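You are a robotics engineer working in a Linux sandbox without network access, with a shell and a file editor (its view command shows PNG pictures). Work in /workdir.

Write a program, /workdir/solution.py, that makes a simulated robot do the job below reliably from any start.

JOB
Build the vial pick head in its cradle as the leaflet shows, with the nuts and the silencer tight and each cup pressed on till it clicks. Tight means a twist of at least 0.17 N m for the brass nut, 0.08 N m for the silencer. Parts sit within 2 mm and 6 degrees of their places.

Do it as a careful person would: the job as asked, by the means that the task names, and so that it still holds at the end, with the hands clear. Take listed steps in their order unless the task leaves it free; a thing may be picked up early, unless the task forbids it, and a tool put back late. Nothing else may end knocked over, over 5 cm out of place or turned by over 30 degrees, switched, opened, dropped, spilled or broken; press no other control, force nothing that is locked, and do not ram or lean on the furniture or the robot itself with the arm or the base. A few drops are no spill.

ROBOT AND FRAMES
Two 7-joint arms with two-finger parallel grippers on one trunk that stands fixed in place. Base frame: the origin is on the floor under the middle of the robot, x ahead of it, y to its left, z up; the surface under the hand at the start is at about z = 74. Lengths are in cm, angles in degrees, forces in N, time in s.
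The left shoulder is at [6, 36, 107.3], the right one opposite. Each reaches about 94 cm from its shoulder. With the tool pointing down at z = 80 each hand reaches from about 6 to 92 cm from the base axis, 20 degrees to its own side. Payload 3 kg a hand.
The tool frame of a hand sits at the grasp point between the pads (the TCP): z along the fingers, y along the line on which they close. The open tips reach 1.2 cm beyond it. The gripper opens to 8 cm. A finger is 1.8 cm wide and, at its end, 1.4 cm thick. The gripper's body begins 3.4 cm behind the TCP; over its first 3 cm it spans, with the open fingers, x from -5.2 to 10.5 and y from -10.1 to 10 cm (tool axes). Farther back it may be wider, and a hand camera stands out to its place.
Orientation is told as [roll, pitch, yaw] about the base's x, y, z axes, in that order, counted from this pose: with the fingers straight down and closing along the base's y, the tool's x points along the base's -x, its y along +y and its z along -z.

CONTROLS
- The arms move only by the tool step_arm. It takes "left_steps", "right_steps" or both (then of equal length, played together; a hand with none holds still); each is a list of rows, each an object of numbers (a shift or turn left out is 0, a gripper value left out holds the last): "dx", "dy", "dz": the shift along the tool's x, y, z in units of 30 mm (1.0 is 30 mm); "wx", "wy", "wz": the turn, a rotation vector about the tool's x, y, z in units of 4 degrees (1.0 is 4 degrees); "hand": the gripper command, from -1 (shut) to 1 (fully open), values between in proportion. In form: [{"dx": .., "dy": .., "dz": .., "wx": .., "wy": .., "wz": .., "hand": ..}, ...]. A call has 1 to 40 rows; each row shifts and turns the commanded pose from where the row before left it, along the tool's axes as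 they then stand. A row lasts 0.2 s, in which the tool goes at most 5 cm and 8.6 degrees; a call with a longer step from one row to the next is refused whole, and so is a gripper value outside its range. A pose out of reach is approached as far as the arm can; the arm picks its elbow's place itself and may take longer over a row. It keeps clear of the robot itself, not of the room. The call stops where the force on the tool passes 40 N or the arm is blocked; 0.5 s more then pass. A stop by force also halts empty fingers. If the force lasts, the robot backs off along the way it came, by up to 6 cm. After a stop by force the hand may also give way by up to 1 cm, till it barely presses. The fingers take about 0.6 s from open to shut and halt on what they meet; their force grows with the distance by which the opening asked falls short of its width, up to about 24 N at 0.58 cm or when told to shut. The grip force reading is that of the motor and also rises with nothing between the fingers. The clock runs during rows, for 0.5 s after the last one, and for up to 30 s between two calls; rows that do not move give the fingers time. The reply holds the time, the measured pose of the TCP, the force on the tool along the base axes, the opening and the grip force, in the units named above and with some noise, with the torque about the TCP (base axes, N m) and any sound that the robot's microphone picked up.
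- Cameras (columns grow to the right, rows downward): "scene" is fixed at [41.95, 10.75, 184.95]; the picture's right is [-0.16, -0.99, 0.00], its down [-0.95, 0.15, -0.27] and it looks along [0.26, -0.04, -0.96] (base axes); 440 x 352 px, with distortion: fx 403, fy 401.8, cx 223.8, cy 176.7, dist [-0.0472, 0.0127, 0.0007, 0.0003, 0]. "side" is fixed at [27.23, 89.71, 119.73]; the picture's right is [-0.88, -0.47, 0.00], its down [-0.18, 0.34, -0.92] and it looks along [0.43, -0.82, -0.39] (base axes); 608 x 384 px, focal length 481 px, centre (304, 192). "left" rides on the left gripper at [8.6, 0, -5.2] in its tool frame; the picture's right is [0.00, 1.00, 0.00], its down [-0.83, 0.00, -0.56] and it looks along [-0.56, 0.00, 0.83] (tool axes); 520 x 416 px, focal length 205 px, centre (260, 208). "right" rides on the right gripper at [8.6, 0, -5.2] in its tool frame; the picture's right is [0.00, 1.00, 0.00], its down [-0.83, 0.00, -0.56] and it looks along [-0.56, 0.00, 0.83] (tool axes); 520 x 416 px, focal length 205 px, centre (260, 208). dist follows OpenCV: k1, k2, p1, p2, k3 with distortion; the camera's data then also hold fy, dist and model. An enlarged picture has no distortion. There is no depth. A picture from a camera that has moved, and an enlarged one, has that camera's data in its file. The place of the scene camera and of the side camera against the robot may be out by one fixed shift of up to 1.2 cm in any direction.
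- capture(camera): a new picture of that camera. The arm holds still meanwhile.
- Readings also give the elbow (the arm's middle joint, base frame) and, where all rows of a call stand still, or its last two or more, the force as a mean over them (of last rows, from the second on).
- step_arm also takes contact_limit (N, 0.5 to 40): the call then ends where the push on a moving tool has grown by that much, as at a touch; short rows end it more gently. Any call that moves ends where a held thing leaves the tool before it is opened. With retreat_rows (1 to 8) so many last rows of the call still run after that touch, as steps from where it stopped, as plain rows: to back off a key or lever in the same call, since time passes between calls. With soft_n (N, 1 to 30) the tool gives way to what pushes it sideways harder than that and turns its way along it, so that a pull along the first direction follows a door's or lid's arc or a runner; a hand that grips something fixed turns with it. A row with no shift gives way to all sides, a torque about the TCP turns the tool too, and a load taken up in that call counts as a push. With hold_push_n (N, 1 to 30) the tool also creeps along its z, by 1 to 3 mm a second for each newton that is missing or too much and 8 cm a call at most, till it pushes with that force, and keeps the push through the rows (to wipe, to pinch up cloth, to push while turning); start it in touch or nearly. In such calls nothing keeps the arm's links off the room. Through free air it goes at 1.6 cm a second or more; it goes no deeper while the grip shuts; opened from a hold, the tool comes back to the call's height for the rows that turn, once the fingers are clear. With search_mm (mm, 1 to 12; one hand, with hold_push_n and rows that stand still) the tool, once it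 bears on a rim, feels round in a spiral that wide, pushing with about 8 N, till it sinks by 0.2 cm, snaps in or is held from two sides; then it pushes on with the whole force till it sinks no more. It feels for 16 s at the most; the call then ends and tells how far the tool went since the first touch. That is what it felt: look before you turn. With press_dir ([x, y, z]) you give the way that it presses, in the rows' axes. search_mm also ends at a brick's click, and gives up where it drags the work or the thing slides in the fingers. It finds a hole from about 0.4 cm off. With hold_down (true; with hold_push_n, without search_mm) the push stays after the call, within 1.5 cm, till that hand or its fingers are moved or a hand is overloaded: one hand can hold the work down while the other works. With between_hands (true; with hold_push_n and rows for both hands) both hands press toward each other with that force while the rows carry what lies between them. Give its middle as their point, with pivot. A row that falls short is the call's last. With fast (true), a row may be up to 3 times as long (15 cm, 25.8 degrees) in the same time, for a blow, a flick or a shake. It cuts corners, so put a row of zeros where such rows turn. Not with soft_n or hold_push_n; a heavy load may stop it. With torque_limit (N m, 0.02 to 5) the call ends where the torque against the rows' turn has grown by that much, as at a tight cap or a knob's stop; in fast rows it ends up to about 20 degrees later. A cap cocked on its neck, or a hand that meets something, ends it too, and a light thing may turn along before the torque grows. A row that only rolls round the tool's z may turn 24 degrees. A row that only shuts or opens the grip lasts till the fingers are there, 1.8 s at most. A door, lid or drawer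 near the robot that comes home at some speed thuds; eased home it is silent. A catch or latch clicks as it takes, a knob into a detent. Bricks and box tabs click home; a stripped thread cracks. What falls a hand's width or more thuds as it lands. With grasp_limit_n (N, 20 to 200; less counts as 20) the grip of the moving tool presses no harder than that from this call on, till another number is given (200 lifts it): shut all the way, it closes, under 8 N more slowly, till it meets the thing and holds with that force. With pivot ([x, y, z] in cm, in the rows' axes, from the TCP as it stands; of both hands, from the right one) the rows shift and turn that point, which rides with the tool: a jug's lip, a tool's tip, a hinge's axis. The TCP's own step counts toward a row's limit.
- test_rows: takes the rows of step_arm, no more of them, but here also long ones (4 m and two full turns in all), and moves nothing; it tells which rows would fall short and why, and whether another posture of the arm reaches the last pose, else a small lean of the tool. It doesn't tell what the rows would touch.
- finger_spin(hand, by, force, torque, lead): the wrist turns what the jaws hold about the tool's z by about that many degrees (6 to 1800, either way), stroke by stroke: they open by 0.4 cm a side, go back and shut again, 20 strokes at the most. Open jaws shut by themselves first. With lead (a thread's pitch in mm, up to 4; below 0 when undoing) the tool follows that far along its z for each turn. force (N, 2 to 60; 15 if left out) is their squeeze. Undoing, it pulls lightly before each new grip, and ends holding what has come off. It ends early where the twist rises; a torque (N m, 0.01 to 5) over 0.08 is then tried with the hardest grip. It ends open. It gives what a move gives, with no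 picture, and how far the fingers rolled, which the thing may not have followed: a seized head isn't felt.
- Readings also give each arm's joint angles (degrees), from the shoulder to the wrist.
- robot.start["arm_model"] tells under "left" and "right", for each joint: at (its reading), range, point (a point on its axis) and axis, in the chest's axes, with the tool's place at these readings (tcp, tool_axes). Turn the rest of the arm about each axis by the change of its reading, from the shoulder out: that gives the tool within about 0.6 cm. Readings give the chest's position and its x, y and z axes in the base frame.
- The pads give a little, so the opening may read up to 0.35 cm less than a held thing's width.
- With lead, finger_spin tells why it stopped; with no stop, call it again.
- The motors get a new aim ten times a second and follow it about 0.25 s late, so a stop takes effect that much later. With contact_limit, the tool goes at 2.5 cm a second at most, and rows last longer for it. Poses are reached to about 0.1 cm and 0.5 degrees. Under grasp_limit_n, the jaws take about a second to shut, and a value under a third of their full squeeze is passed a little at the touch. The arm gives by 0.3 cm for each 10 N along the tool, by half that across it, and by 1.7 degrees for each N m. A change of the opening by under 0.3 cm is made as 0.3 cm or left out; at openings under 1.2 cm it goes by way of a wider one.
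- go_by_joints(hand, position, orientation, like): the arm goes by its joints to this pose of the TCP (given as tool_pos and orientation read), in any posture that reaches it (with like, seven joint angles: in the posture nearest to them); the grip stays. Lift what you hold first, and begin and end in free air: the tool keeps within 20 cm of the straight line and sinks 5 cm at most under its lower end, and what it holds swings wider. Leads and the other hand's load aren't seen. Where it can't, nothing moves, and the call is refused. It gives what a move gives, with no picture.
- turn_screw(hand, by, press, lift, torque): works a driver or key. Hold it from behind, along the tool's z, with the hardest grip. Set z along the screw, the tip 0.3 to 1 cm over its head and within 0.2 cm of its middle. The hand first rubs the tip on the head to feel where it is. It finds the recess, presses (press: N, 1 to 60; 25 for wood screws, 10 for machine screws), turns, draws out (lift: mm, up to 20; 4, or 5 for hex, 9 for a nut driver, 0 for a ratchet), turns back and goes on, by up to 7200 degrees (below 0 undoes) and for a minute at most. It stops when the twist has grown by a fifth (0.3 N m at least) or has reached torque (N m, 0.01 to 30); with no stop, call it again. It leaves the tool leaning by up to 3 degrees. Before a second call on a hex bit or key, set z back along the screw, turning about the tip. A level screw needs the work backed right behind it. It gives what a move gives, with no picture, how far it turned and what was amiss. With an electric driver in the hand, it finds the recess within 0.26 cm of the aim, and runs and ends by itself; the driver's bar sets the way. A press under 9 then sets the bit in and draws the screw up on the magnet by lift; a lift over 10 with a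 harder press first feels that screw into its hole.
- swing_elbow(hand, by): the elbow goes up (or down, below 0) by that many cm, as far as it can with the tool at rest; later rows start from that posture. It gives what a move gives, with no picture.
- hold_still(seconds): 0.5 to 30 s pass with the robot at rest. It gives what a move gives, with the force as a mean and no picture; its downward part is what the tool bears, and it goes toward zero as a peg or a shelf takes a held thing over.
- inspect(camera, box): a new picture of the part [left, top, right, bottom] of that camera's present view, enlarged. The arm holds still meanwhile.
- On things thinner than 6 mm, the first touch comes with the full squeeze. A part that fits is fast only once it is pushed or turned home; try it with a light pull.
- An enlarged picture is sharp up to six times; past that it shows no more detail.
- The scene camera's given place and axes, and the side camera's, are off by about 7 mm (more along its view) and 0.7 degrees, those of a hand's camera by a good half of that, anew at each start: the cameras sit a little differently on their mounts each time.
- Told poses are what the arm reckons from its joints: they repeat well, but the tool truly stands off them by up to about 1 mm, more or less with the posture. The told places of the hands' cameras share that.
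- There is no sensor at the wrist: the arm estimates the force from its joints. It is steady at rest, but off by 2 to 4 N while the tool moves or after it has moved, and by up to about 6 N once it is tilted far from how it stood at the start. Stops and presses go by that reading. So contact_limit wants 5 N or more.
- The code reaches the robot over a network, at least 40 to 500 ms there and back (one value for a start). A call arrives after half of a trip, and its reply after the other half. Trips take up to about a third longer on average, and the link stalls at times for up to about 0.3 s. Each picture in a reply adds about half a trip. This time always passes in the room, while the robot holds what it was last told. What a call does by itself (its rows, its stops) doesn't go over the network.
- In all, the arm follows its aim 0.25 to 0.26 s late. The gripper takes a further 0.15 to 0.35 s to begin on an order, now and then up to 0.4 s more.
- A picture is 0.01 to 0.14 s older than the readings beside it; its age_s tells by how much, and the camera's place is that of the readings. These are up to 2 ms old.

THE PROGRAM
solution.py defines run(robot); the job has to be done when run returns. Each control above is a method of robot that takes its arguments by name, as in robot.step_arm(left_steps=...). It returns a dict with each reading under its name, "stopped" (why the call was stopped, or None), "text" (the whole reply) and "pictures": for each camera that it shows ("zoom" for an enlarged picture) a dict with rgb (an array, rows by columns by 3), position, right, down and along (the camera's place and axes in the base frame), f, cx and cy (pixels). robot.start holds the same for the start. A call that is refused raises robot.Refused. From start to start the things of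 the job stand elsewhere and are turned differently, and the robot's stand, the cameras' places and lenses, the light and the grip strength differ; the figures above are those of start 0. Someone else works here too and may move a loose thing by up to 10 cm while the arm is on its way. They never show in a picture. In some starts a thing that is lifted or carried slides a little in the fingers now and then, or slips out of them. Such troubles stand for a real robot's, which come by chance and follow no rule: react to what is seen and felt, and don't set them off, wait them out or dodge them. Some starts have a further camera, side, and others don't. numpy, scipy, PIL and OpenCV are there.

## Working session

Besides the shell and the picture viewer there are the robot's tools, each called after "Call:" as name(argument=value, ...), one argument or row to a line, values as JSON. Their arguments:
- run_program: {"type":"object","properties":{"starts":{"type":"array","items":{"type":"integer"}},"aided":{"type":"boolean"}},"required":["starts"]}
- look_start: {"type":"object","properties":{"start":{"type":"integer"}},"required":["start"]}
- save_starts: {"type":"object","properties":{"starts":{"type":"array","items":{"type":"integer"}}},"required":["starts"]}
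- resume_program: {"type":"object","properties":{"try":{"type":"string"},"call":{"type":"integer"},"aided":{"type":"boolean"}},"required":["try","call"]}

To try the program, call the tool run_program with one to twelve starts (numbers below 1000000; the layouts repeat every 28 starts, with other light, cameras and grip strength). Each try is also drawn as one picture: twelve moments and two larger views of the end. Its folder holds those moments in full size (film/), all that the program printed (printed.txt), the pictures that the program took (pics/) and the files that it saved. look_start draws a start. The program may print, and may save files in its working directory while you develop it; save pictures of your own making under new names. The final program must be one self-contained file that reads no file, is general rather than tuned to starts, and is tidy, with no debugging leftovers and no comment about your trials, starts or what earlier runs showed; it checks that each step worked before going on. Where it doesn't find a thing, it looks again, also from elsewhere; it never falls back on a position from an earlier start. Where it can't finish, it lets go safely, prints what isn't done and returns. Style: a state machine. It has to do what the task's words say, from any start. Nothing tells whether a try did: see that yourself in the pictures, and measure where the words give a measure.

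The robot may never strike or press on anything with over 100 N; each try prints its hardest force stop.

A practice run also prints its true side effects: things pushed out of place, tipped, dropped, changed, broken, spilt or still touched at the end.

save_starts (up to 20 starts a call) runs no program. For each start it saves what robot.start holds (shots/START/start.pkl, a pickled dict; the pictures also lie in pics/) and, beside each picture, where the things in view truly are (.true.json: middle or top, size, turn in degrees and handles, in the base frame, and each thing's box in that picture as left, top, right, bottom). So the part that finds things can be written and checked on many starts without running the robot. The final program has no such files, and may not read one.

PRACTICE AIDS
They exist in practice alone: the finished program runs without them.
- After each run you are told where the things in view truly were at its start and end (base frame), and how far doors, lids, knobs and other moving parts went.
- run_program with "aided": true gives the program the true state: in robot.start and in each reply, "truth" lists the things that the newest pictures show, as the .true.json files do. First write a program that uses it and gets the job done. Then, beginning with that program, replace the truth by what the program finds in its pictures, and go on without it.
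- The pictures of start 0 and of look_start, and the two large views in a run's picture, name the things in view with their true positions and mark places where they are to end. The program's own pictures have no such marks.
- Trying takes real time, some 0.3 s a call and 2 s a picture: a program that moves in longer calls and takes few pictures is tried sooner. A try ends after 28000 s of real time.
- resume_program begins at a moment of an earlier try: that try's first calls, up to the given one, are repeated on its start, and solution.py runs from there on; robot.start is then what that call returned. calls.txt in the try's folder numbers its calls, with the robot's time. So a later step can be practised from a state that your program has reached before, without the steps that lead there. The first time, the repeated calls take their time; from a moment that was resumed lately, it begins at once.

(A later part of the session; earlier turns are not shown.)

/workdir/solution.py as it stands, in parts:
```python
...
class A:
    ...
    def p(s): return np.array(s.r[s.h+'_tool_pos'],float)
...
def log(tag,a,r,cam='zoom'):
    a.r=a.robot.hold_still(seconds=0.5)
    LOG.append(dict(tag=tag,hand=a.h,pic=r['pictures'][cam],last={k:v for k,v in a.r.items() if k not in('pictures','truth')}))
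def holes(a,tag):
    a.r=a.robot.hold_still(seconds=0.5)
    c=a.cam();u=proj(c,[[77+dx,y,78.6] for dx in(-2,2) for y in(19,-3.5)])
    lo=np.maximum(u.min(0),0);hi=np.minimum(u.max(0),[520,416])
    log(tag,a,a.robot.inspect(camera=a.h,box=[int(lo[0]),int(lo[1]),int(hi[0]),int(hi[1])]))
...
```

View /workdir/dev/m.png

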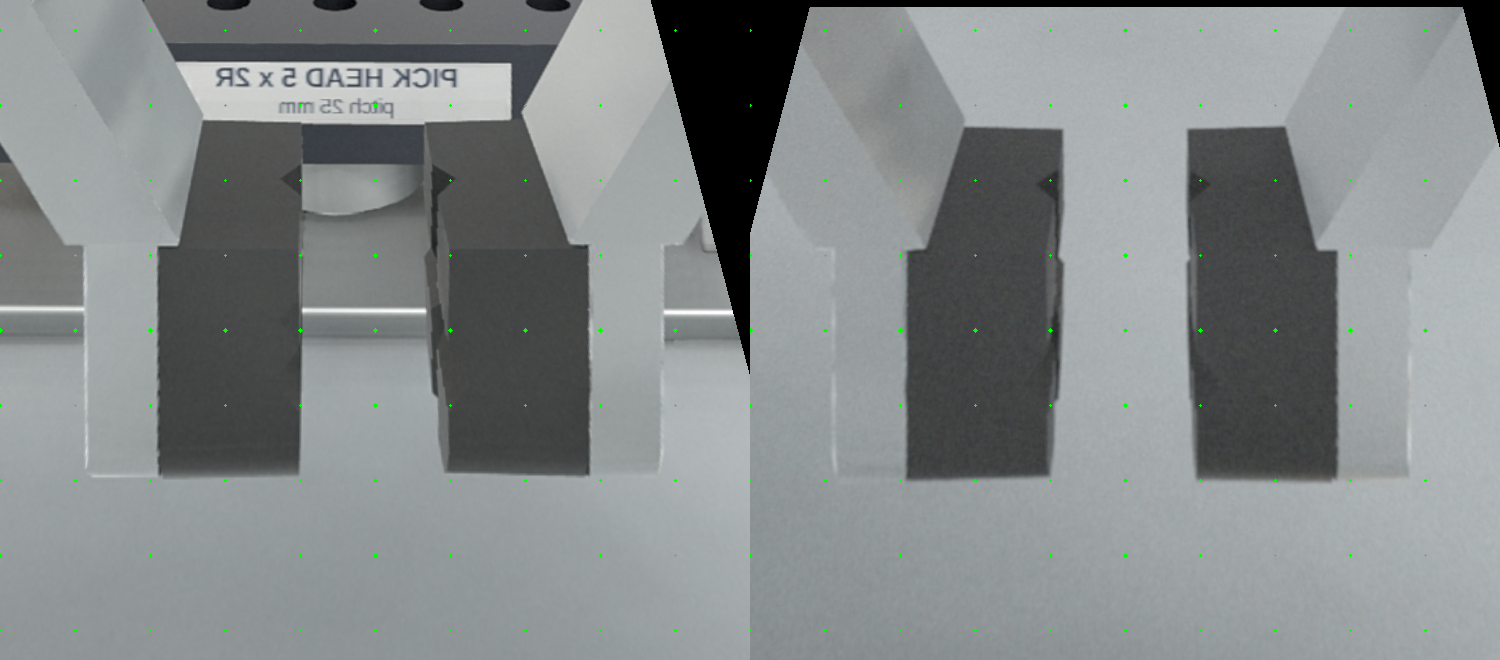

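```bash
cd /workdir
mkdir -p dev/src; cat > dev/src/10_head.py <<'E'
"""Builds the vial pick head in its cradle, in the order of the leaflet.

Each hand camera is first calibrated on the manifold's holes. The parts are then found by colour and
measured by fitting their known outlines to the pictures. A part that the fitting hand cannot reach
upright is fetched by the other hand and stood on the bench where both reach it.
Lengths are in cm, angles in degrees, forces in N, twists in N m.
"""
from dataclasses import dataclass, replace

import cv2
import numpy as np
from scipy import ndimage
from scipy.optimize import least_squares
from scipy.spatial.transform import Rotation

UP = np.array([0.0, 0.0, 1.0])

# The robot.
TOOL_DOWN = np.diag([-1.0, 1.0, -1.0])
CAMERA_AXES = np.array([[0, 1, 0], [-0.8269, 0, -0.5623], [-0.5623, 0, 0.8269]]).T
CAMERA_PLACE = np.array([8.63, 0.0, -5.15])
CAMERA_F, CAMERA_SIZE = 204.6, np.array([520, 416])
WRIST_REACH, WRIST_BACK, WRIST_ASIDE = 71.75, 20.7, 8.8
PAD_HALF, PAD_TIP, PAD_THICK = 0.9, 0.99, 0.94
BENCH_GUESS = 74.0

# The manifold: distances along it from its middle hole toward the port, heights over its top.
MANIFOLD_HEIGHT = 4.57
STEM_HOLES = (5.0, 2.5, 0.0, -2.5, -5.0)
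STUDS = (9.0, -9.0)
PORT = 13.4
STUD_TOP, COLLAR_TOP, PLATE_TOP, BARB_FOOT, STEM_TOP = 2.5, 0.4, 1.4, 3.3, 4.2

# The keeper plate, the rack and the leaflet.
PLATE_SIZE = np.array([20.8, 3.4, 1.0])
RACK_SIZE, RACK_PITCH = np.array([23.4, 4.4, 1.6]), 3.8
LEAFLET_LEAN, LEAFLET_HEIGHT = 28.0, 26.0


class Trouble(Exception):
    """A step did not work and has to be tried again."""


# ---------------------------------------------------------------- geometry

def unit(v):
    return np.asarray(v, float) / np.linalg.norm(v)


def turn(vector):
    return Rotation.from_rotvec(np.array(vector, float), degrees=True).as_matrix()


def heading(v):
    return np.degrees(np.arctan2(v[1], v[0]))


def bearing(angle):
    return np.array([np.cos(np.radians(angle)), np.sin(np.radians(angle)), 0.0])


def level_gap(a, b):
    return float(np.hypot(a[0] - b[0], a[1] - b[1]))


def at_height(p, z):
    return np.array([p[0], p[1], z], float)


def angle_between(a, b):
    return float(np.degrees(np.arctan2(np.linalg.norm(np.cross(a, b)), np.dot(a, b))))


def swing(a, b):
    """The shortest turn from direction a to direction b, as a rotation vector."""
    axis = np.cross(a, b)
    size = np.linalg.norm(axis)
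    return axis / size * angle_between(a, b) if size > 1e-9 else np.zeros(3)


def tool_axes(yaw, lean=(0.0, 0.0, 0.0)):
    """The tool pointing down, turned by yaw and then leant by a level rotation vector."""
    return turn(lean) @ turn(UP * yaw) @ TOOL_DOWN


def yaw_and_lean(axes):
    lean = swing(-UP, axes[:, 2])
    return heading(-(turn(-lean) @ axes)[:, 0]), lean


def frame_about(axis):
    """Right-handed axes whose third is the given direction."""
    first = unit(np.cross([0.0, 1.0, 0.0] if abs(axis[1]) < 0.9 else [1.0, 0.0, 0.0], axis))
    return np.column_stack([first, np.cross(axis, first), axis])


def ring(count):
    angle = np.linspace(0, 2 * np.pi, count, endpoint=False)
    return np.column_stack([np.cos(angle), np.sin(angle), np.zeros(count)])


def corners(low, high):
    return np.array(np.meshgrid(*zip(low, high))).reshape(3, -1).T


def block_points(origin, along, low, high, spacing=0.7):
    """Points on the top and the sides of an upright block, given in the frame of a level direction."""
    ticks = [np.linspace(a, b, int(np.ceil((b - a) / spacing)) + 1) for a, b in zip(low, high)]
    grid = np.array(np.meshgrid(*ticks)).reshape(3, -1).T
    skin = np.isclose(grid, high).any(1) | np.isclose(grid[:, :2], low[:2]).any(1)
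    return origin + grid[skin] @ np.array([along, np.cross(UP, along), UP])


# ---------------------------------------------------------------- parts

@dataclass(frozen=True)
class Shape:
    """A round part: its profile as (radius, height) from the foot up, and how it is seen and held."""
    name: str
    profile: tuple
    grip_height: float
    grip_width: float
    tint: tuple = None
    bore: tuple = None

    @property
    def height(self):
        return self.profile[-1][1]

    @property
    def radius(self):
        return max(r for r, _ in self.profile)


YELLOW, BLUE, RED = (0.5, 0.5, -1.0), (-1.0, 0.0, 1.0), (1.0, -0.5, -0.5)
STEM = Shape('stem', ((0.38, 0), (0.48, 0.12), (0.48, 1.2), (0.9, 1.2), (0.9, 1.6), (0.6, 1.6), (0.6, 4.4),
                      (0.48, 4.52), (0.28, 4.52), (0.28, 4.9), (0.32, 4.95), (0.32, 5.15), (0.2, 5.4)),
             3.6, 1.2, bore=(0.13, 5.4))
SILENCER = Shape('silencer', ((0.4, 0), (0.48, 0.08), (0.48, 0.6), (0.95, 0.6), (0.95, 4.1), (0.78, 4.3)), 3.4, 1.9)
NUT = Shape('nut', ((0.64, 0), (0.64, 0.9), (1.0, 0.9), (1.1, 1.0), (1.1, 1.75), (0.95, 1.9)), 1.65, 2.2, YELLOW)
SPACER = Shape('spacer', ((0.9, 0), (0.95, 0.05), (0.95, 1.75), (0.9, 1.8)), 1.5, 1.9, YELLOW)
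CUP = Shape('cup', ((0.79, 0), (0.79, 0.9), (0.5, 1.1), (0.77, 1.33), (0.5, 1.6), (0.77, 2.0), (0.77, 2.05)),
            1.35, 1.58, BLUE)


@dataclass(eq=False)
class Part:
    """A round part somewhere: the middle of its foot and its axis. Its lowest `sunk` cm are hidden."""
    shape: Shape
    foot: np.ndarray
    axis: np.ndarray
    sunk: float = 0.0

    def point(self, height):
        return self.foot + self.axis * height

    @property
    def middle(self):
        return self.point(self.shape.height / 2)

    @property
    def tilt(self):
        return angle_between(self.axis, UP)

    def moved(self, axes, origin):
        """The part given in a frame, told in the frame around that."""
        return replace(self, foot=axes @ self.foot + origin, axis=axes @ self.axis)

    def seen_from(self, axes, origin):
        return self.moved(axes.T, -axes.T @ origin)

    def skin(self):
        circle = ring(12) @ frame_about(self.axis).T
        return np.vstack([self.point(z) + r * circle for r, z in self.shape.profile])


@dataclass
class Bar:
    """A long level thing: the middle of its top and the direction of its length."""
    top: np.ndarray
    along: np.ndarray

    def point(self, along, across=0.0, up=0.0):
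        return self.top + along * self.along + across * np.cross(UP, self.along) + up * UP

    def skin(self, size):
        return block_points(self.top, self.along, -size * [0.5, 0.5, 1], size * [0.5, 0.5, 0])

E
cat > dev/src/20_vision.py <<'E'

# ---------------------------------------------------------------- pictures

class View:
    """A hand camera's picture with the pose of the tool at that moment."""

    def __init__(self, picture, tool_pos, mount):
        self.rgb = np.asarray(picture['rgb'], np.float32)
        self.f, self.centre = picture['f'], np.array([picture['cx'], picture['cy']])
        self.size = np.array(self.rgb.shape[1::-1])
        told = np.column_stack([picture['right'], picture['down'], picture['along']])
        self.tool_axes = Rotation.from_matrix(told @ CAMERA_AXES.T).as_matrix()
        self.tool_pos = np.array(tool_pos, float)
        self.remount(mount)

    def remount(self, mount):
        self.pos, self.axes = camera_pose(self.tool_pos, self.tool_axes, mount)

    def project(self, points):
        local = (np.asarray(points) - self.pos) @ self.axes
        return self.centre + self.f * local[..., :2] / np.maximum(local[..., 2:], 0.1)

    def on_level(self, pixels, z):
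        """Where the rays of these pixels meet the level plane at height z."""
        pixels = np.asarray(pixels, float)
        rays = np.concatenate([(pixels - self.centre) / self.f, np.ones_like(pixels[..., :1])], -1) @ self.axes.T
        return self.pos + rays * ((z - self.pos[2]) / np.minimum(rays[..., 2:], -1e-3))

    def scale(self, point):
        """Pixels per cm at that point."""
        return self.f / max((point - self.pos) @ self.axes[:, 2], 1.0)

    def shows(self, pixels, border=1.0):
        return ((pixels > border) & (pixels < self.size - border)).all(-1)

    @property
    def grey(self):
        return self.rgb.mean(2)

    def balanced(self):
        """The picture with the bench, which is most of its paler half, made neutral grey."""
        pixels = self.rgb[::4, ::4].reshape(-1, 3)
        pale = pixels[pixels.min(1) >= 0.8 * np.percentile(pixels.min(1), 75)]
        return self.rgb / np.maximum(np.median(pale, axis=0), 1.0)

    def clear_of_hand(self, width):
        """The pixels that the gripper's body and its fingers do not cover."""
        mask = np.ones(self.rgb.shape[:2], np.uint8)
        for low, high in finger_boxes(width) + [((-2.5, -10, -4.5), (2.5, 10, -3.3))]:
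            box = corners(np.array(low) - 0.15, np.array(high) + 0.15) @ self.tool_axes.T + self.tool_pos
            cv2.fillConvexPoly(mask, cv2.convexHull(self.project(box).astype(np.int32)), 0)
        return mask


def camera_pose(pos, axes, mount):
    """The camera's place and axes for a pose of the tool and a mounting error (shift, turn)."""
    told = axes @ CAMERA_AXES
    return pos + axes @ CAMERA_PLACE + told @ mount[:3], told @ turn(mount[3:6])


def sample(image, pixels):
    return ndimage.map_coordinates(image, [pixels[..., 1] - 0.5, pixels[..., 0] - 0.5], order=1, mode='nearest')


class Plan:
    """A picture redrawn as seen from straight above, true to scale at one height."""

    def __init__(self, view, z, low, high, step, width):
        self.low, self.step, self.z = np.array(low[:2], float), step, z
        shape = np.ceil((np.array(high[:2]) - self.low) / step).astype(int)
        pixels = view.project(self.point(np.moveaxis(np.indices(shape[::-1])[::-1], 0, -1)))
        maps = (pixels - 0.5).astype(np.float32)
        self.rgb = cv2.remap(view.balanced().astype(np.float32), maps, None, cv2.INTER_LINEAR)
        self.valid = view.shows(pixels) & (cv2.remap(view.clear_of_hand(width), maps, None, cv2.INTER_NEAREST) > 0)
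        self.grey = self.rgb.mean(2)

    def point(self, cell):
        flat = self.low + np.asarray(cell, float) * self.step
        return np.concatenate([flat, np.full_like(flat[..., :1], self.z)], -1)

    def disc(self, diameter):
        return cv2.getStructuringElement(cv2.MORPH_ELLIPSE, (int(diameter / self.step) // 2 * 2 + 1,) * 2)

    def bars(self, mask, length, width):
        """The patches of a mask whose length and width lie in these ranges, the best filled first."""
        found = []
        for contour in cv2.findContours((mask & self.valid).astype(np.uint8), cv2.RETR_EXTERNAL, 1)[0]:
            centre, sides, angle = cv2.minAreaRect(contour)
            long_side, short_side = max(sides) * self.step, min(sides) * self.step
            if length[0] < long_side < length[1] and width[0] < short_side < width[1]:
                fill = cv2.contourArea(contour) / (sides[0] * sides[1])
                found.append((fill, Bar(self.point(centre), bearing(angle + 90 * (sides[1] > sides[0])))))
        return [bar for fill, bar in sorted(found, key=lambda item: -item[0]) if fill > 0.55]

    def dark_spots(self, radius, contrast):
        """The middles of round spots that are darker than everything just around them."""
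        light = np.log(self.grey + 0.03)
        reach = int(np.ceil(1.9 * radius / self.step))
        distance = np.hypot(*np.mgrid[-reach:reach + 1, -reach:reach + 1]) * self.step / radius
        inner, outer = (distance <= 0.75).astype(np.float32), ((distance > 1.35) & (distance <= 1.9))
        smooth = cv2.GaussianBlur(light, (0, 0), 0.2 * radius / self.step)
        score = cv2.erode(smooth, outer.astype(np.uint8)) - cv2.filter2D(light, -1, inner / inner.sum())
        score[cv2.erode(self.valid.astype(np.uint8), np.ones(distance.shape, np.uint8)) == 0] = 0
        score = cv2.GaussianBlur(score, (0, 0), 0.2 * radius / self.step)
        peaks = (score > contrast) & (score == ndimage.maximum_filter(score, 2 * reach + 1))
        return self.point(np.argwhere(peaks)[:, ::-1])


def steepest(values, offsets, blur):
    """For each row of samples: the offset at which it rises most steeply, and how steeply."""
    slope = np.maximum(ndimage.gaussian_filter1d(values, blur, axis=-1, order=1, mode='nearest'), 0)
    peak = slope.argmax(-1)[..., None]
    weight = slope ** 3 * (np.abs(np.arange(len(offsets)) - peak) <= 2 * blur) + 1e-30
    return (weight * offsets).sum(-1) / weight.sum(-1), slope.max(-1)


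def fit_hole(view, image, centre, radius, normal=UP):
    """The middle of the dark round hole next to a given point, in the plane through it, or None."""
    spokes = ring(48) @ frame_about(normal).T
    reach = radius + np.linspace(-0.45, 0.45, 41) * radius
    for _ in range(3):
        pixels = view.project(centre + spokes[:, None] * reach[:, None])
        if not view.shows(pixels).all():
            return None
        edge, _ = steepest(sample(image, pixels), reach, 3)
        terms = np.column_stack([ring(48)[:, :2], np.ones(48)])
        fit = least_squares(lambda q: terms @ q - edge, [0, 0, radius], loss='cauchy', f_scale=0.03 * radius)
        centre = centre + frame_about(normal)[:, :2] @ fit.x[:2]
    round_enough = np.percentile(np.abs(fit.fun), 75) < 0.06 * radius and abs(fit.x[2] / radius - 1) < 0.2
    return centre if round_enough else None


def row_of_spots(spots, stations, slack):
    """The bar on which the most spots lie at the given stations, with the spot for each station met."""
    best = (None, {})
    for i, first in enumerate(spots):
        for second in spots[:i]:
            if abs(level_gap(first, second) - abs(stations[1] - stations[0])) > slack:
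                continue
            for along in (unit(second - first), unit(first - second)):
                for station in stations:
                    bar = Bar(first - station * along, along)
                    for _ in range(2):
                        gaps = np.linalg.norm(spots - np.array([bar.point(s) for s in stations])[:, None], axis=2)
                        met = {s: spots[g.argmin()] for s, g in zip(stations, gaps) if g.min() < slack + 0.04 * abs(s)}
                        bar = bar_through(met) if len(met) > 1 else bar
                    if len(met) > len(best[1]):
                        best = (bar, met)
    return best


def bar_through(points):
    """The bar that passes best through points given by their stations along it."""
    stations, places = np.array(list(points)), np.array(list(points.values()))
    along = unit(at_height((stations - stations.mean()) @ (places - places.mean(0)), 0))
    return Bar(places.mean(0) - stations.mean() * along, along)


def outline(part, view):
    """Points of the part's outline in its own frame, with their outward normals in the picture."""
    frame, profile = frame_about(part.axis), np.array(part.shape.profile)
    eye = frame.T @ (view.pos - part.foot)
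    points, tangents, inner = [], [], []
    for radius, z in profile:
        circle = ring(max(12, int(radius * 70)))
        points.append(radius * circle + z * UP)
        tangents.append(np.cross(UP, circle))
        inner.append(np.tile(z * UP, (len(circle), 1)))
    circles = [view.project(part.foot + p @ frame.T) for p in points]
    mask = np.zeros(view.rgb.shape[:2], np.uint8)
    for (r0, z0), (r1, z1), pair in zip(profile, profile[1:], zip(circles, circles[1:])):
        hull = cv2.convexHull(np.clip((np.vstack(pair) - 0.5) * 16, -1e5, 1e5).astype(np.int32))
        cv2.fillConvexPoly(mask, hull, 1, shift=4)
        if z1 - z0 < 0.15:
            continue
        graze = (r0 + (r1 - r0) * (eye[2] - z0) / (z1 - z0)) / max(np.hypot(eye[0], eye[1]), 1e-6)
        share = np.linspace(0.1, 0.9, max(2, int((z1 - z0) / 0.1)))[:, None]
        for side in (-1, 1) if abs(graze) < 1 else ():
            spoke = bearing(heading(eye) + side * np.degrees(np.arccos(graze)))
            low, high = r0 * spoke + z0 * UP, r1 * spoke + z1 * UP
            points.append(low + share * (high - low))
            tangents.append(np.tile(unit(high - low), (len(share), 1)))
            inner.append((z0 + share * (z1 - z0)) * UP)
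    count = sum(len(p) for p in points)
    if part.shape.bore and eye[2] > part.shape.bore[1] + 1:
        points.append(part.shape.bore[0] * ring(40) + part.shape.bore[1] * UP)
        tangents.append(np.cross(UP, ring(40)))
        inner.append(np.tile(part.shape.bore[1] * UP, (40, 1)))
    points, tangents, inner = np.vstack(points), np.vstack(tangents), np.vstack(inner)
    pixels, ahead, within = (view.project(part.foot + p @ frame.T) for p in (points, points + 0.01 * tangents, inner))
    normals = (ahead - pixels)[:, ::-1] * [1, -1]
    normals /= np.linalg.norm(normals, axis=1, keepdims=True) + 1e-12
    normals *= np.sign(((pixels - within) * normals).sum(1, keepdims=True))
    on_bore = np.arange(len(points)) >= count
    outside = sample(mask.astype(np.float32), pixels + 1.3 * normals) < 0.3
    keep = (outside | on_bore) & view.shows(pixels, 4) & (points[:, 2] >= part.sunk - 1e-6)
    return points[keep], normals[keep], on_bore[keep]


class Edges:
    """The slopes of a picture in which a part's outline stands out."""

    def __init__(self, view, shape):
        image, self.tinted = view.balanced(), shape.tint is not None
        layers = [-(image @ shape.tint)] if self.tinted else [image.mean(2), 2 * (image @ YELLOW)]
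        layers = [cv2.GaussianBlur(layer.astype(np.float32), (0, 0), 1.3) for layer in layers]
        self.slopes = [np.gradient(layer)[::-1] for layer in layers]
        self.faint = 0.012 if self.tinted else 0.006

    def across(self, pixels, normals, on_bore):
        """How strongly the picture changes along the normals, one row for each outline point."""
        slope = [sample(x, pixels) * normals[:, :1] + sample(y, pixels) * normals[:, 1:] for x, y in self.slopes]
        if self.tinted:
            return np.maximum(slope[0], 0)
        return np.where(on_bore[:, None], np.maximum(slope[0], 0), np.hypot(*slope))

    def likely(self, strength):
        return strength / (strength + 2 * self.faint)


def shift_to_match(part, view, edges, reach):
    """The shift in the picture at which the part's outline meets the most edges."""
    points, normals, on_bore = (a[::2] for a in outline(part, view))
    if len(points) < 10:
        return np.zeros(2)
    pixels = view.project(part.foot + points @ frame_about(part.axis).T)
    reach = reach * view.scale(part.middle)
    ticks = np.arange(-reach, reach + 1, max(2.0, reach / 25))
    shifts = np.array(np.meshgrid(ticks, ticks)).reshape(2, -1).T
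    weight = np.where(on_bore, 2.0, 1.0)
    return shifts[(weight @ edges.likely(edges.across(pixels[:, None] + shifts, normals, on_bore))).argmax()]


def fit_part(guess, views, loose, lean=0.01, reach=0.0, slide=UP):
    """Fits a part's outline to pictures; returns the part and the share of its outline that was found.

    `loose` tells how far the guess may be out along the base axes (or, as a matrix, along its columns) and
    `lean` how far its axis may be. With `reach` the part is first sought that far off in the last picture,
    in the plane whose normal is `slide`.
    """
    edges = [Edges(view, guess.shape) for view in views]
    spread = np.diag(loose) if np.ndim(loose) == 1 else np.asarray(loose)
    start, pivot = frame_about(guess.axis), guess.shape.grip_height * UP

    def pose(q):
        frame = start @ turn([q[3], q[4], 0])
        return guess.foot + start @ pivot + q[:3] - frame @ pivot, frame

    def part_at(q):
        foot, frame = pose(q)
        return replace(guess, foot=foot, axis=frame[:, 2])

    q = np.zeros(6)
    if reach:
        view = views[-1]
        pixel = view.project(guess.middle) + shift_to_match(guess, view, edges[-1], reach)
        ray = view.axes @ np.append((pixel - view.centre) / view.f, 1.0)
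        q[:3] = view.pos + ray * ((guess.middle - view.pos) @ slide) / (ray @ slide) - guess.middle
    for window in (0.16, 0.09, 0.06):
        part, marks, total = part_at(q), [], 0
        for view, edge in zip(views, edges):
            points, normals, on_bore = outline(part, view)
            if len(points) < 10:
                return guess, 0.0
            world = part.foot + points @ frame_about(part.axis).T
            pixels, scale = view.project(world), view.scale(part.middle)
            steps = np.arange(-1, 1.01, 0.05) * max(window * scale, 3.0)
            strength = edge.across(pixels[:, None] + steps[:, None] * normals[:, None], normals, on_bore)
            peak = (strength * (1 - 0.5 * (steps / steps[-1]) ** 2)).argmax(1)
            weight = strength ** 4 * (np.abs(steps - steps[peak][:, None]) <= 2.0) + 1e-30
            found = pixels + normals * ((weight * steps).sum(1) / weight.sum(1))[:, None]
            best = strength[np.arange(len(peak)), peak]
            good = (best > edge.faint) & (peak > 0) & (peak < len(steps) - 1)
            own = (world - part.foot) @ pose(q)[1]
            marks.append((view, own[good], normals[good], found[good], scale, np.sqrt(edge.likely(best[good]))))
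            total += len(points)

        def misfit(q):
            foot, frame = pose(q)
            return np.concatenate([(((view.project(foot + own @ frame.T) - found) * normals).sum(1) + q[5]) / scale
                                   for view, own, normals, found, scale, _ in marks])

        def cost(q):
            miss = misfit(q) / 0.02
            robust = np.sign(miss) * np.sqrt(np.log1p(miss ** 2)) * np.concatenate([m[5] for m in marks])
            return np.concatenate([0.5 * robust, np.linalg.solve(spread, q[:3]), q[3:5] / lean, q[5:] / 0.5])

        q = least_squares(cost, q, x_scale=[0.1, 0.1, 0.1, min(lean, 3), min(lean, 3), 1], max_nfev=25).x
    slack = max(0.035, 1.2 / min(m[4] for m in marks))
    return part_at(q), float((np.abs(misfit(q)) < slack).sum() / total)


def coloured_patches(view, width, z):
    """The yellow and the blue patches of a part's size, as (tint, place at height z, has a dark middle)."""
    image, clear = view.balanced(), view.clear_of_hand(width)
    image = cv2.GaussianBlur(image.astype(np.float32), (0, 0), 0.8)
    light = image.mean(2) + 0.12
    reddish = cv2.dilate(((image[..., 0] - image[..., 1]) / light > 0.62).astype(np.uint8), np.ones((5, 5)))
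    found = []
    for tint, limit in ((YELLOW, 0.42), (BLUE, 0.5)):
        mask = (image @ tint / light > limit) & (clear > 0)
        labels, count = ndimage.label(ndimage.binary_fill_holes(mask))
        for label, box in enumerate(ndimage.find_objects(labels), 1):
            patch = labels[box] == label
            pixel = np.array(ndimage.center_of_mass(patch))[::-1] + [box[1].start + 0.5, box[0].start + 0.5]
            place = view.on_level(pixel, z)
            area = patch.sum() / view.scale(place) ** 2 * (unit(place - view.pos) @ view.axes[:, 2])
            if 1.3 < area < 12 and reddish[box][patch].mean() < 0.3 and level_gap(place, view.pos) < 60:
                found.append((tint, place))
    return found

E
cat > dev/src/30_hand.py <<'E'

# ---------------------------------------------------------------- the arms

def finger_boxes(width):
    """The room that the fingers take, as (low, high) corners in the tool's frame."""
    steps = ((0.9, 0.0, 1.45, -0.6, 1.15), (1.05, 0.5, 2.1, -1.5, -0.6), (1.05, 0.9, 2.7, -3.4, -1.5))
    return [((-x, min(side * (width / 2 + a), side * (width / 2 + b)), z0),
             (x, max(side * (width / 2 + a), side * (width / 2 + b)), z1))
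            for x, a, b, z0, z1 in steps for side in (-1, 1)]


BODY_BOXES = [((-2.2, -10.3, -6.0), (2.2, 10.3, -3.4)), ((-3.0, -10.3, -15.0), (3.0, 10.3, -6.0)),
              ((-5.2, -1.8, -8.3), (-2.2, 1.8, -4.6)), ((7.7, -1.5, -8.3), (11.1, 1.5, -4.9)),
              ((2.2, -0.6, -10.5), (8.0, 0.6, -6.6)), ((-4.4, -4.4, -24.0), (4.4, 4.4, -10.5))]


class Hand:
    """One arm with its gripper and its camera."""

    def __init__(self, robot, name, readings):
        self.robot, self.name, self.readings = robot, name, readings
        self.side = 1 if name == 'left' else -1
        shoulder = np.array(robot.start['arm_model'][name]['point'][0])
        self.shoulder = np.array(readings['chest position']) + shoulder @ np.array(readings['chest axes'])
        self.mount = np.zeros(6)
        self.held = None
        self.at_rest = False

    @property
    def pos(self):
        return np.array(self.readings[self.name + '_tool_pos'], float)

    @property
    def axes(self):
        angles = self.readings[self.name + '_orientation']
        return Rotation.from_euler('xyz', angles, degrees=True).as_matrix() @ TOOL_DOWN

    @property
    def width(self):
        return float(self.readings[self.name + '_gripper_width'])

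    def wrist(self, pos, axes):
        """Where the wrist is when the arm stretches toward this pose."""
        back = pos - WRIST_BACK * axes[:, 2]
        inward = self.shoulder - back
        return back + WRIST_ASIDE * unit(inward - (inward @ axes[:, 2]) * axes[:, 2])

    def spare_reach(self, pos, axes=TOOL_DOWN):
        return WRIST_REACH - np.linalg.norm(self.wrist(pos, axes) - self.shoulder)

    def within_reach(self, pos, axes=TOOL_DOWN, spare=3.0):
        """That place, drawn toward the shoulder as far as is needed to reach it with ease."""
        pos = np.array(pos, float)
        for _ in range(3):
            pos += unit(at_height(self.shoulder - pos, 0)) * max(0.0, spare - self.spare_reach(pos, axes))
        return pos

    def unwrap(self, yaw, pos):
        """That yaw as the last joint reaches it at this place."""
        middle = heading(pos - self.shoulder) - 45 * self.side
        return middle + (yaw - middle + 180) % 360 - 180

    def spare_turn(self, yaw, pos):
        return 164 - abs(self.unwrap(yaw, pos) - heading(pos - self.shoulder) + 45 * self.side)

    def call(self, control, **arguments):
        try:
            reply = getattr(self.robot, control)(**arguments)
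        except self.robot.Refused as refusal:
            raise Trouble(f'{control} was refused: {refusal}') from refusal
        self.readings.update(reply)
        self.at_rest = control == 'hold_still'
        return reply

    def play(self, rows, **options):
        for first in range(0, len(rows), 40):
            reply = self.call('step_arm', **{self.name + '_steps': rows[first:first + 40]}, **options)
            if reply['stopped']:
                break
        return reply

    def rows(self, poses, pace):
        """Rows along straight lines through the poses, easing in and out at each."""
        rows, pos, axes = [], self.pos, self.axes
        for end_pos, end_axes in poses:
            (yaw0, lean0), (yaw1, lean1) = yaw_and_lean(axes), yaw_and_lean(end_axes)
            yaw0, yaw1, start = self.unwrap(yaw0, pos), self.unwrap(yaw1, end_pos), pos
            upright = max(np.linalg.norm(lean0), np.linalg.norm(lean1)) < 2
            need = max(np.linalg.norm(end_pos - pos) / pace,
                       (abs(yaw1 - yaw0) + np.linalg.norm(lean1 - lean0)) / (8.0 if upright else 7.0))
            speeds = np.ones(max(1, int(np.ceil(need))))
            if need > 1:
                speeds = np.concatenate([[0.5], speeds, [0.3]])
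            for share in np.cumsum(speeds) / speeds.sum():
                next_pos = start + share * (end_pos - start)
                next_axes = tool_axes(yaw0 + share * (yaw1 - yaw0), lean0 + share * (lean1 - lean0))
                spin = Rotation.from_matrix(axes.T @ next_axes).as_rotvec(degrees=True)
                step = np.concatenate([axes.T @ (next_pos - pos) / 3, spin / 4])
                rows.append(dict(zip(('dx', 'dy', 'dz', 'wx', 'wy', 'wz'), step.tolist())))
                pos, axes = next_pos, next_axes
            rows.append({'dz': 0.0})
        return rows[:-1]

    def go(self, *poses, width=None, pace=None):
        """Moves through free air, and checks that the tool got there."""
        rows = self.rows(poses, pace or (2.5 if self.held else 4.0))
        if width is not None:
            rows[0]['hand'] = width / 4 - 1
        for _ in range(2):
            stopped = self.play(rows)['stopped']
            if stopped:
                raise Trouble(f'the {self.name} arm was stopped: {stopped}')
            twist = Rotation.from_matrix(self.axes.T @ poses[-1][1]).magnitude()
            if np.linalg.norm(self.pos - poses[-1][0]) < 0.6 and np.degrees(twist) < 2.5:
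                return
            rows = self.rows(poses[-1:], 2.0)
        raise Trouble(f'the {self.name} arm fell short of its aim')

    def travel(self, pos, axes, over, width=None):
        """Goes to a pose by rising, crossing no lower than `over`, and sinking."""
        poses = []
        if self.pos[2] < over - 0.3:
            poses.append((self.within_reach(at_height(self.pos, over), self.axes, 0.0), self.axes))
        if pos[2] < over - 0.3:
            poses.append((self.within_reach(at_height(pos, over), axes, 0.0), axes))
        self.go(*poses, (pos, axes), width=width)

    def align(self, pos, axes, point=(0.0, 0.0, 0.0), slack=0.03):
        """Corrects the pose till a point of the tool's frame is over its place."""
        aim = pos + axes @ point
        for _ in range(6):
            miss = aim - self.pos - self.axes @ point
            twisted = np.degrees(Rotation.from_matrix(self.axes.T @ axes).magnitude()) > 0.35
            if np.hypot(miss[0], miss[1]) < slack and abs(miss[2]) < 0.12 and not twisted:
                break
            end = axes if twisted else self.axes
            if self.play(self.rows([(aim - end @ point, end)], 1.0))['stopped']:
                raise Trouble(f'the {self.name} hand met something while lining up')

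    def feel(self, shift, force, pace=0.3):
        """Moves by a shift till the tool meets that force; tells whether it did."""
        return bool(self.play(self.rows([(self.pos + shift, self.axes)], pace), contact_limit=force)['stopped'])

    def grip(self, width):
        self.play([{'hand': width / 4 - 1}])

    def rest(self):
        if not self.at_rest:
            self.call('hold_still', seconds=0.5)

    def look(self, points=None):
        """A picture, enlarged to these points if any are given."""
        self.rest()
        if points is None:
            picture = self.robot.capture(camera=self.name)['pictures'][self.name]
        else:
            pos, axes = camera_pose(self.pos, self.axes, self.mount)
            local = (np.asarray(points) - pos) @ axes
            pixels = CAMERA_SIZE / 2 + CAMERA_F * local[:, :2] / np.maximum(local[:, 2:], 1.0)
            low, high = np.clip(pixels.min(0), 0, CAMERA_SIZE), np.clip(pixels.max(0), 0, CAMERA_SIZE)
            size = CAMERA_SIZE * max(((high - low) / CAMERA_SIZE).max(), 0.17)
            low = np.clip((low + high - size) / 2, 0, CAMERA_SIZE - size)
            box = [int(round(v)) for v in (*low, *(low + size))]
            picture = self.robot.inspect(camera=self.name, box=box)['pictures']['zoom']
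        return View(picture, self.pos, self.mount)

    def look_at(self, part, margin):
        skin = part.skin()
        return self.look(corners(skin.min(0) - margin, skin.max(0) + margin))

    def clearance(self, pos, axes, width, obstacles, bench):
        """How far the hand stays from the obstacles and from the bench in this pose."""
        low, high = np.array(finger_boxes(width) + BODY_BOXES).transpose(1, 0, 2)
        middle, half = (low + high) / 2, (high - low) / 2
        wrist = self.wrist(pos, axes)
        over_bench = min((pos[2] + middle @ axes[2] - half @ np.abs(axes[2])).min(), wrist[2] - 6.5) - bench
        local = (obstacles - pos) @ axes
        near = local[(np.abs(local - [3, 0, -11]) < [11, 13, 15]).all(1)]
        outside = np.abs(near[:, None] - middle) - half
        gaps = np.linalg.norm(np.maximum(outside, 0), axis=2) + np.minimum(outside.max(2), 0)
        return min(gaps.min(initial=3.0), np.linalg.norm(obstacles - wrist, axis=1).min() - 6.5), over_bench

E
```

```text
(no output)
```

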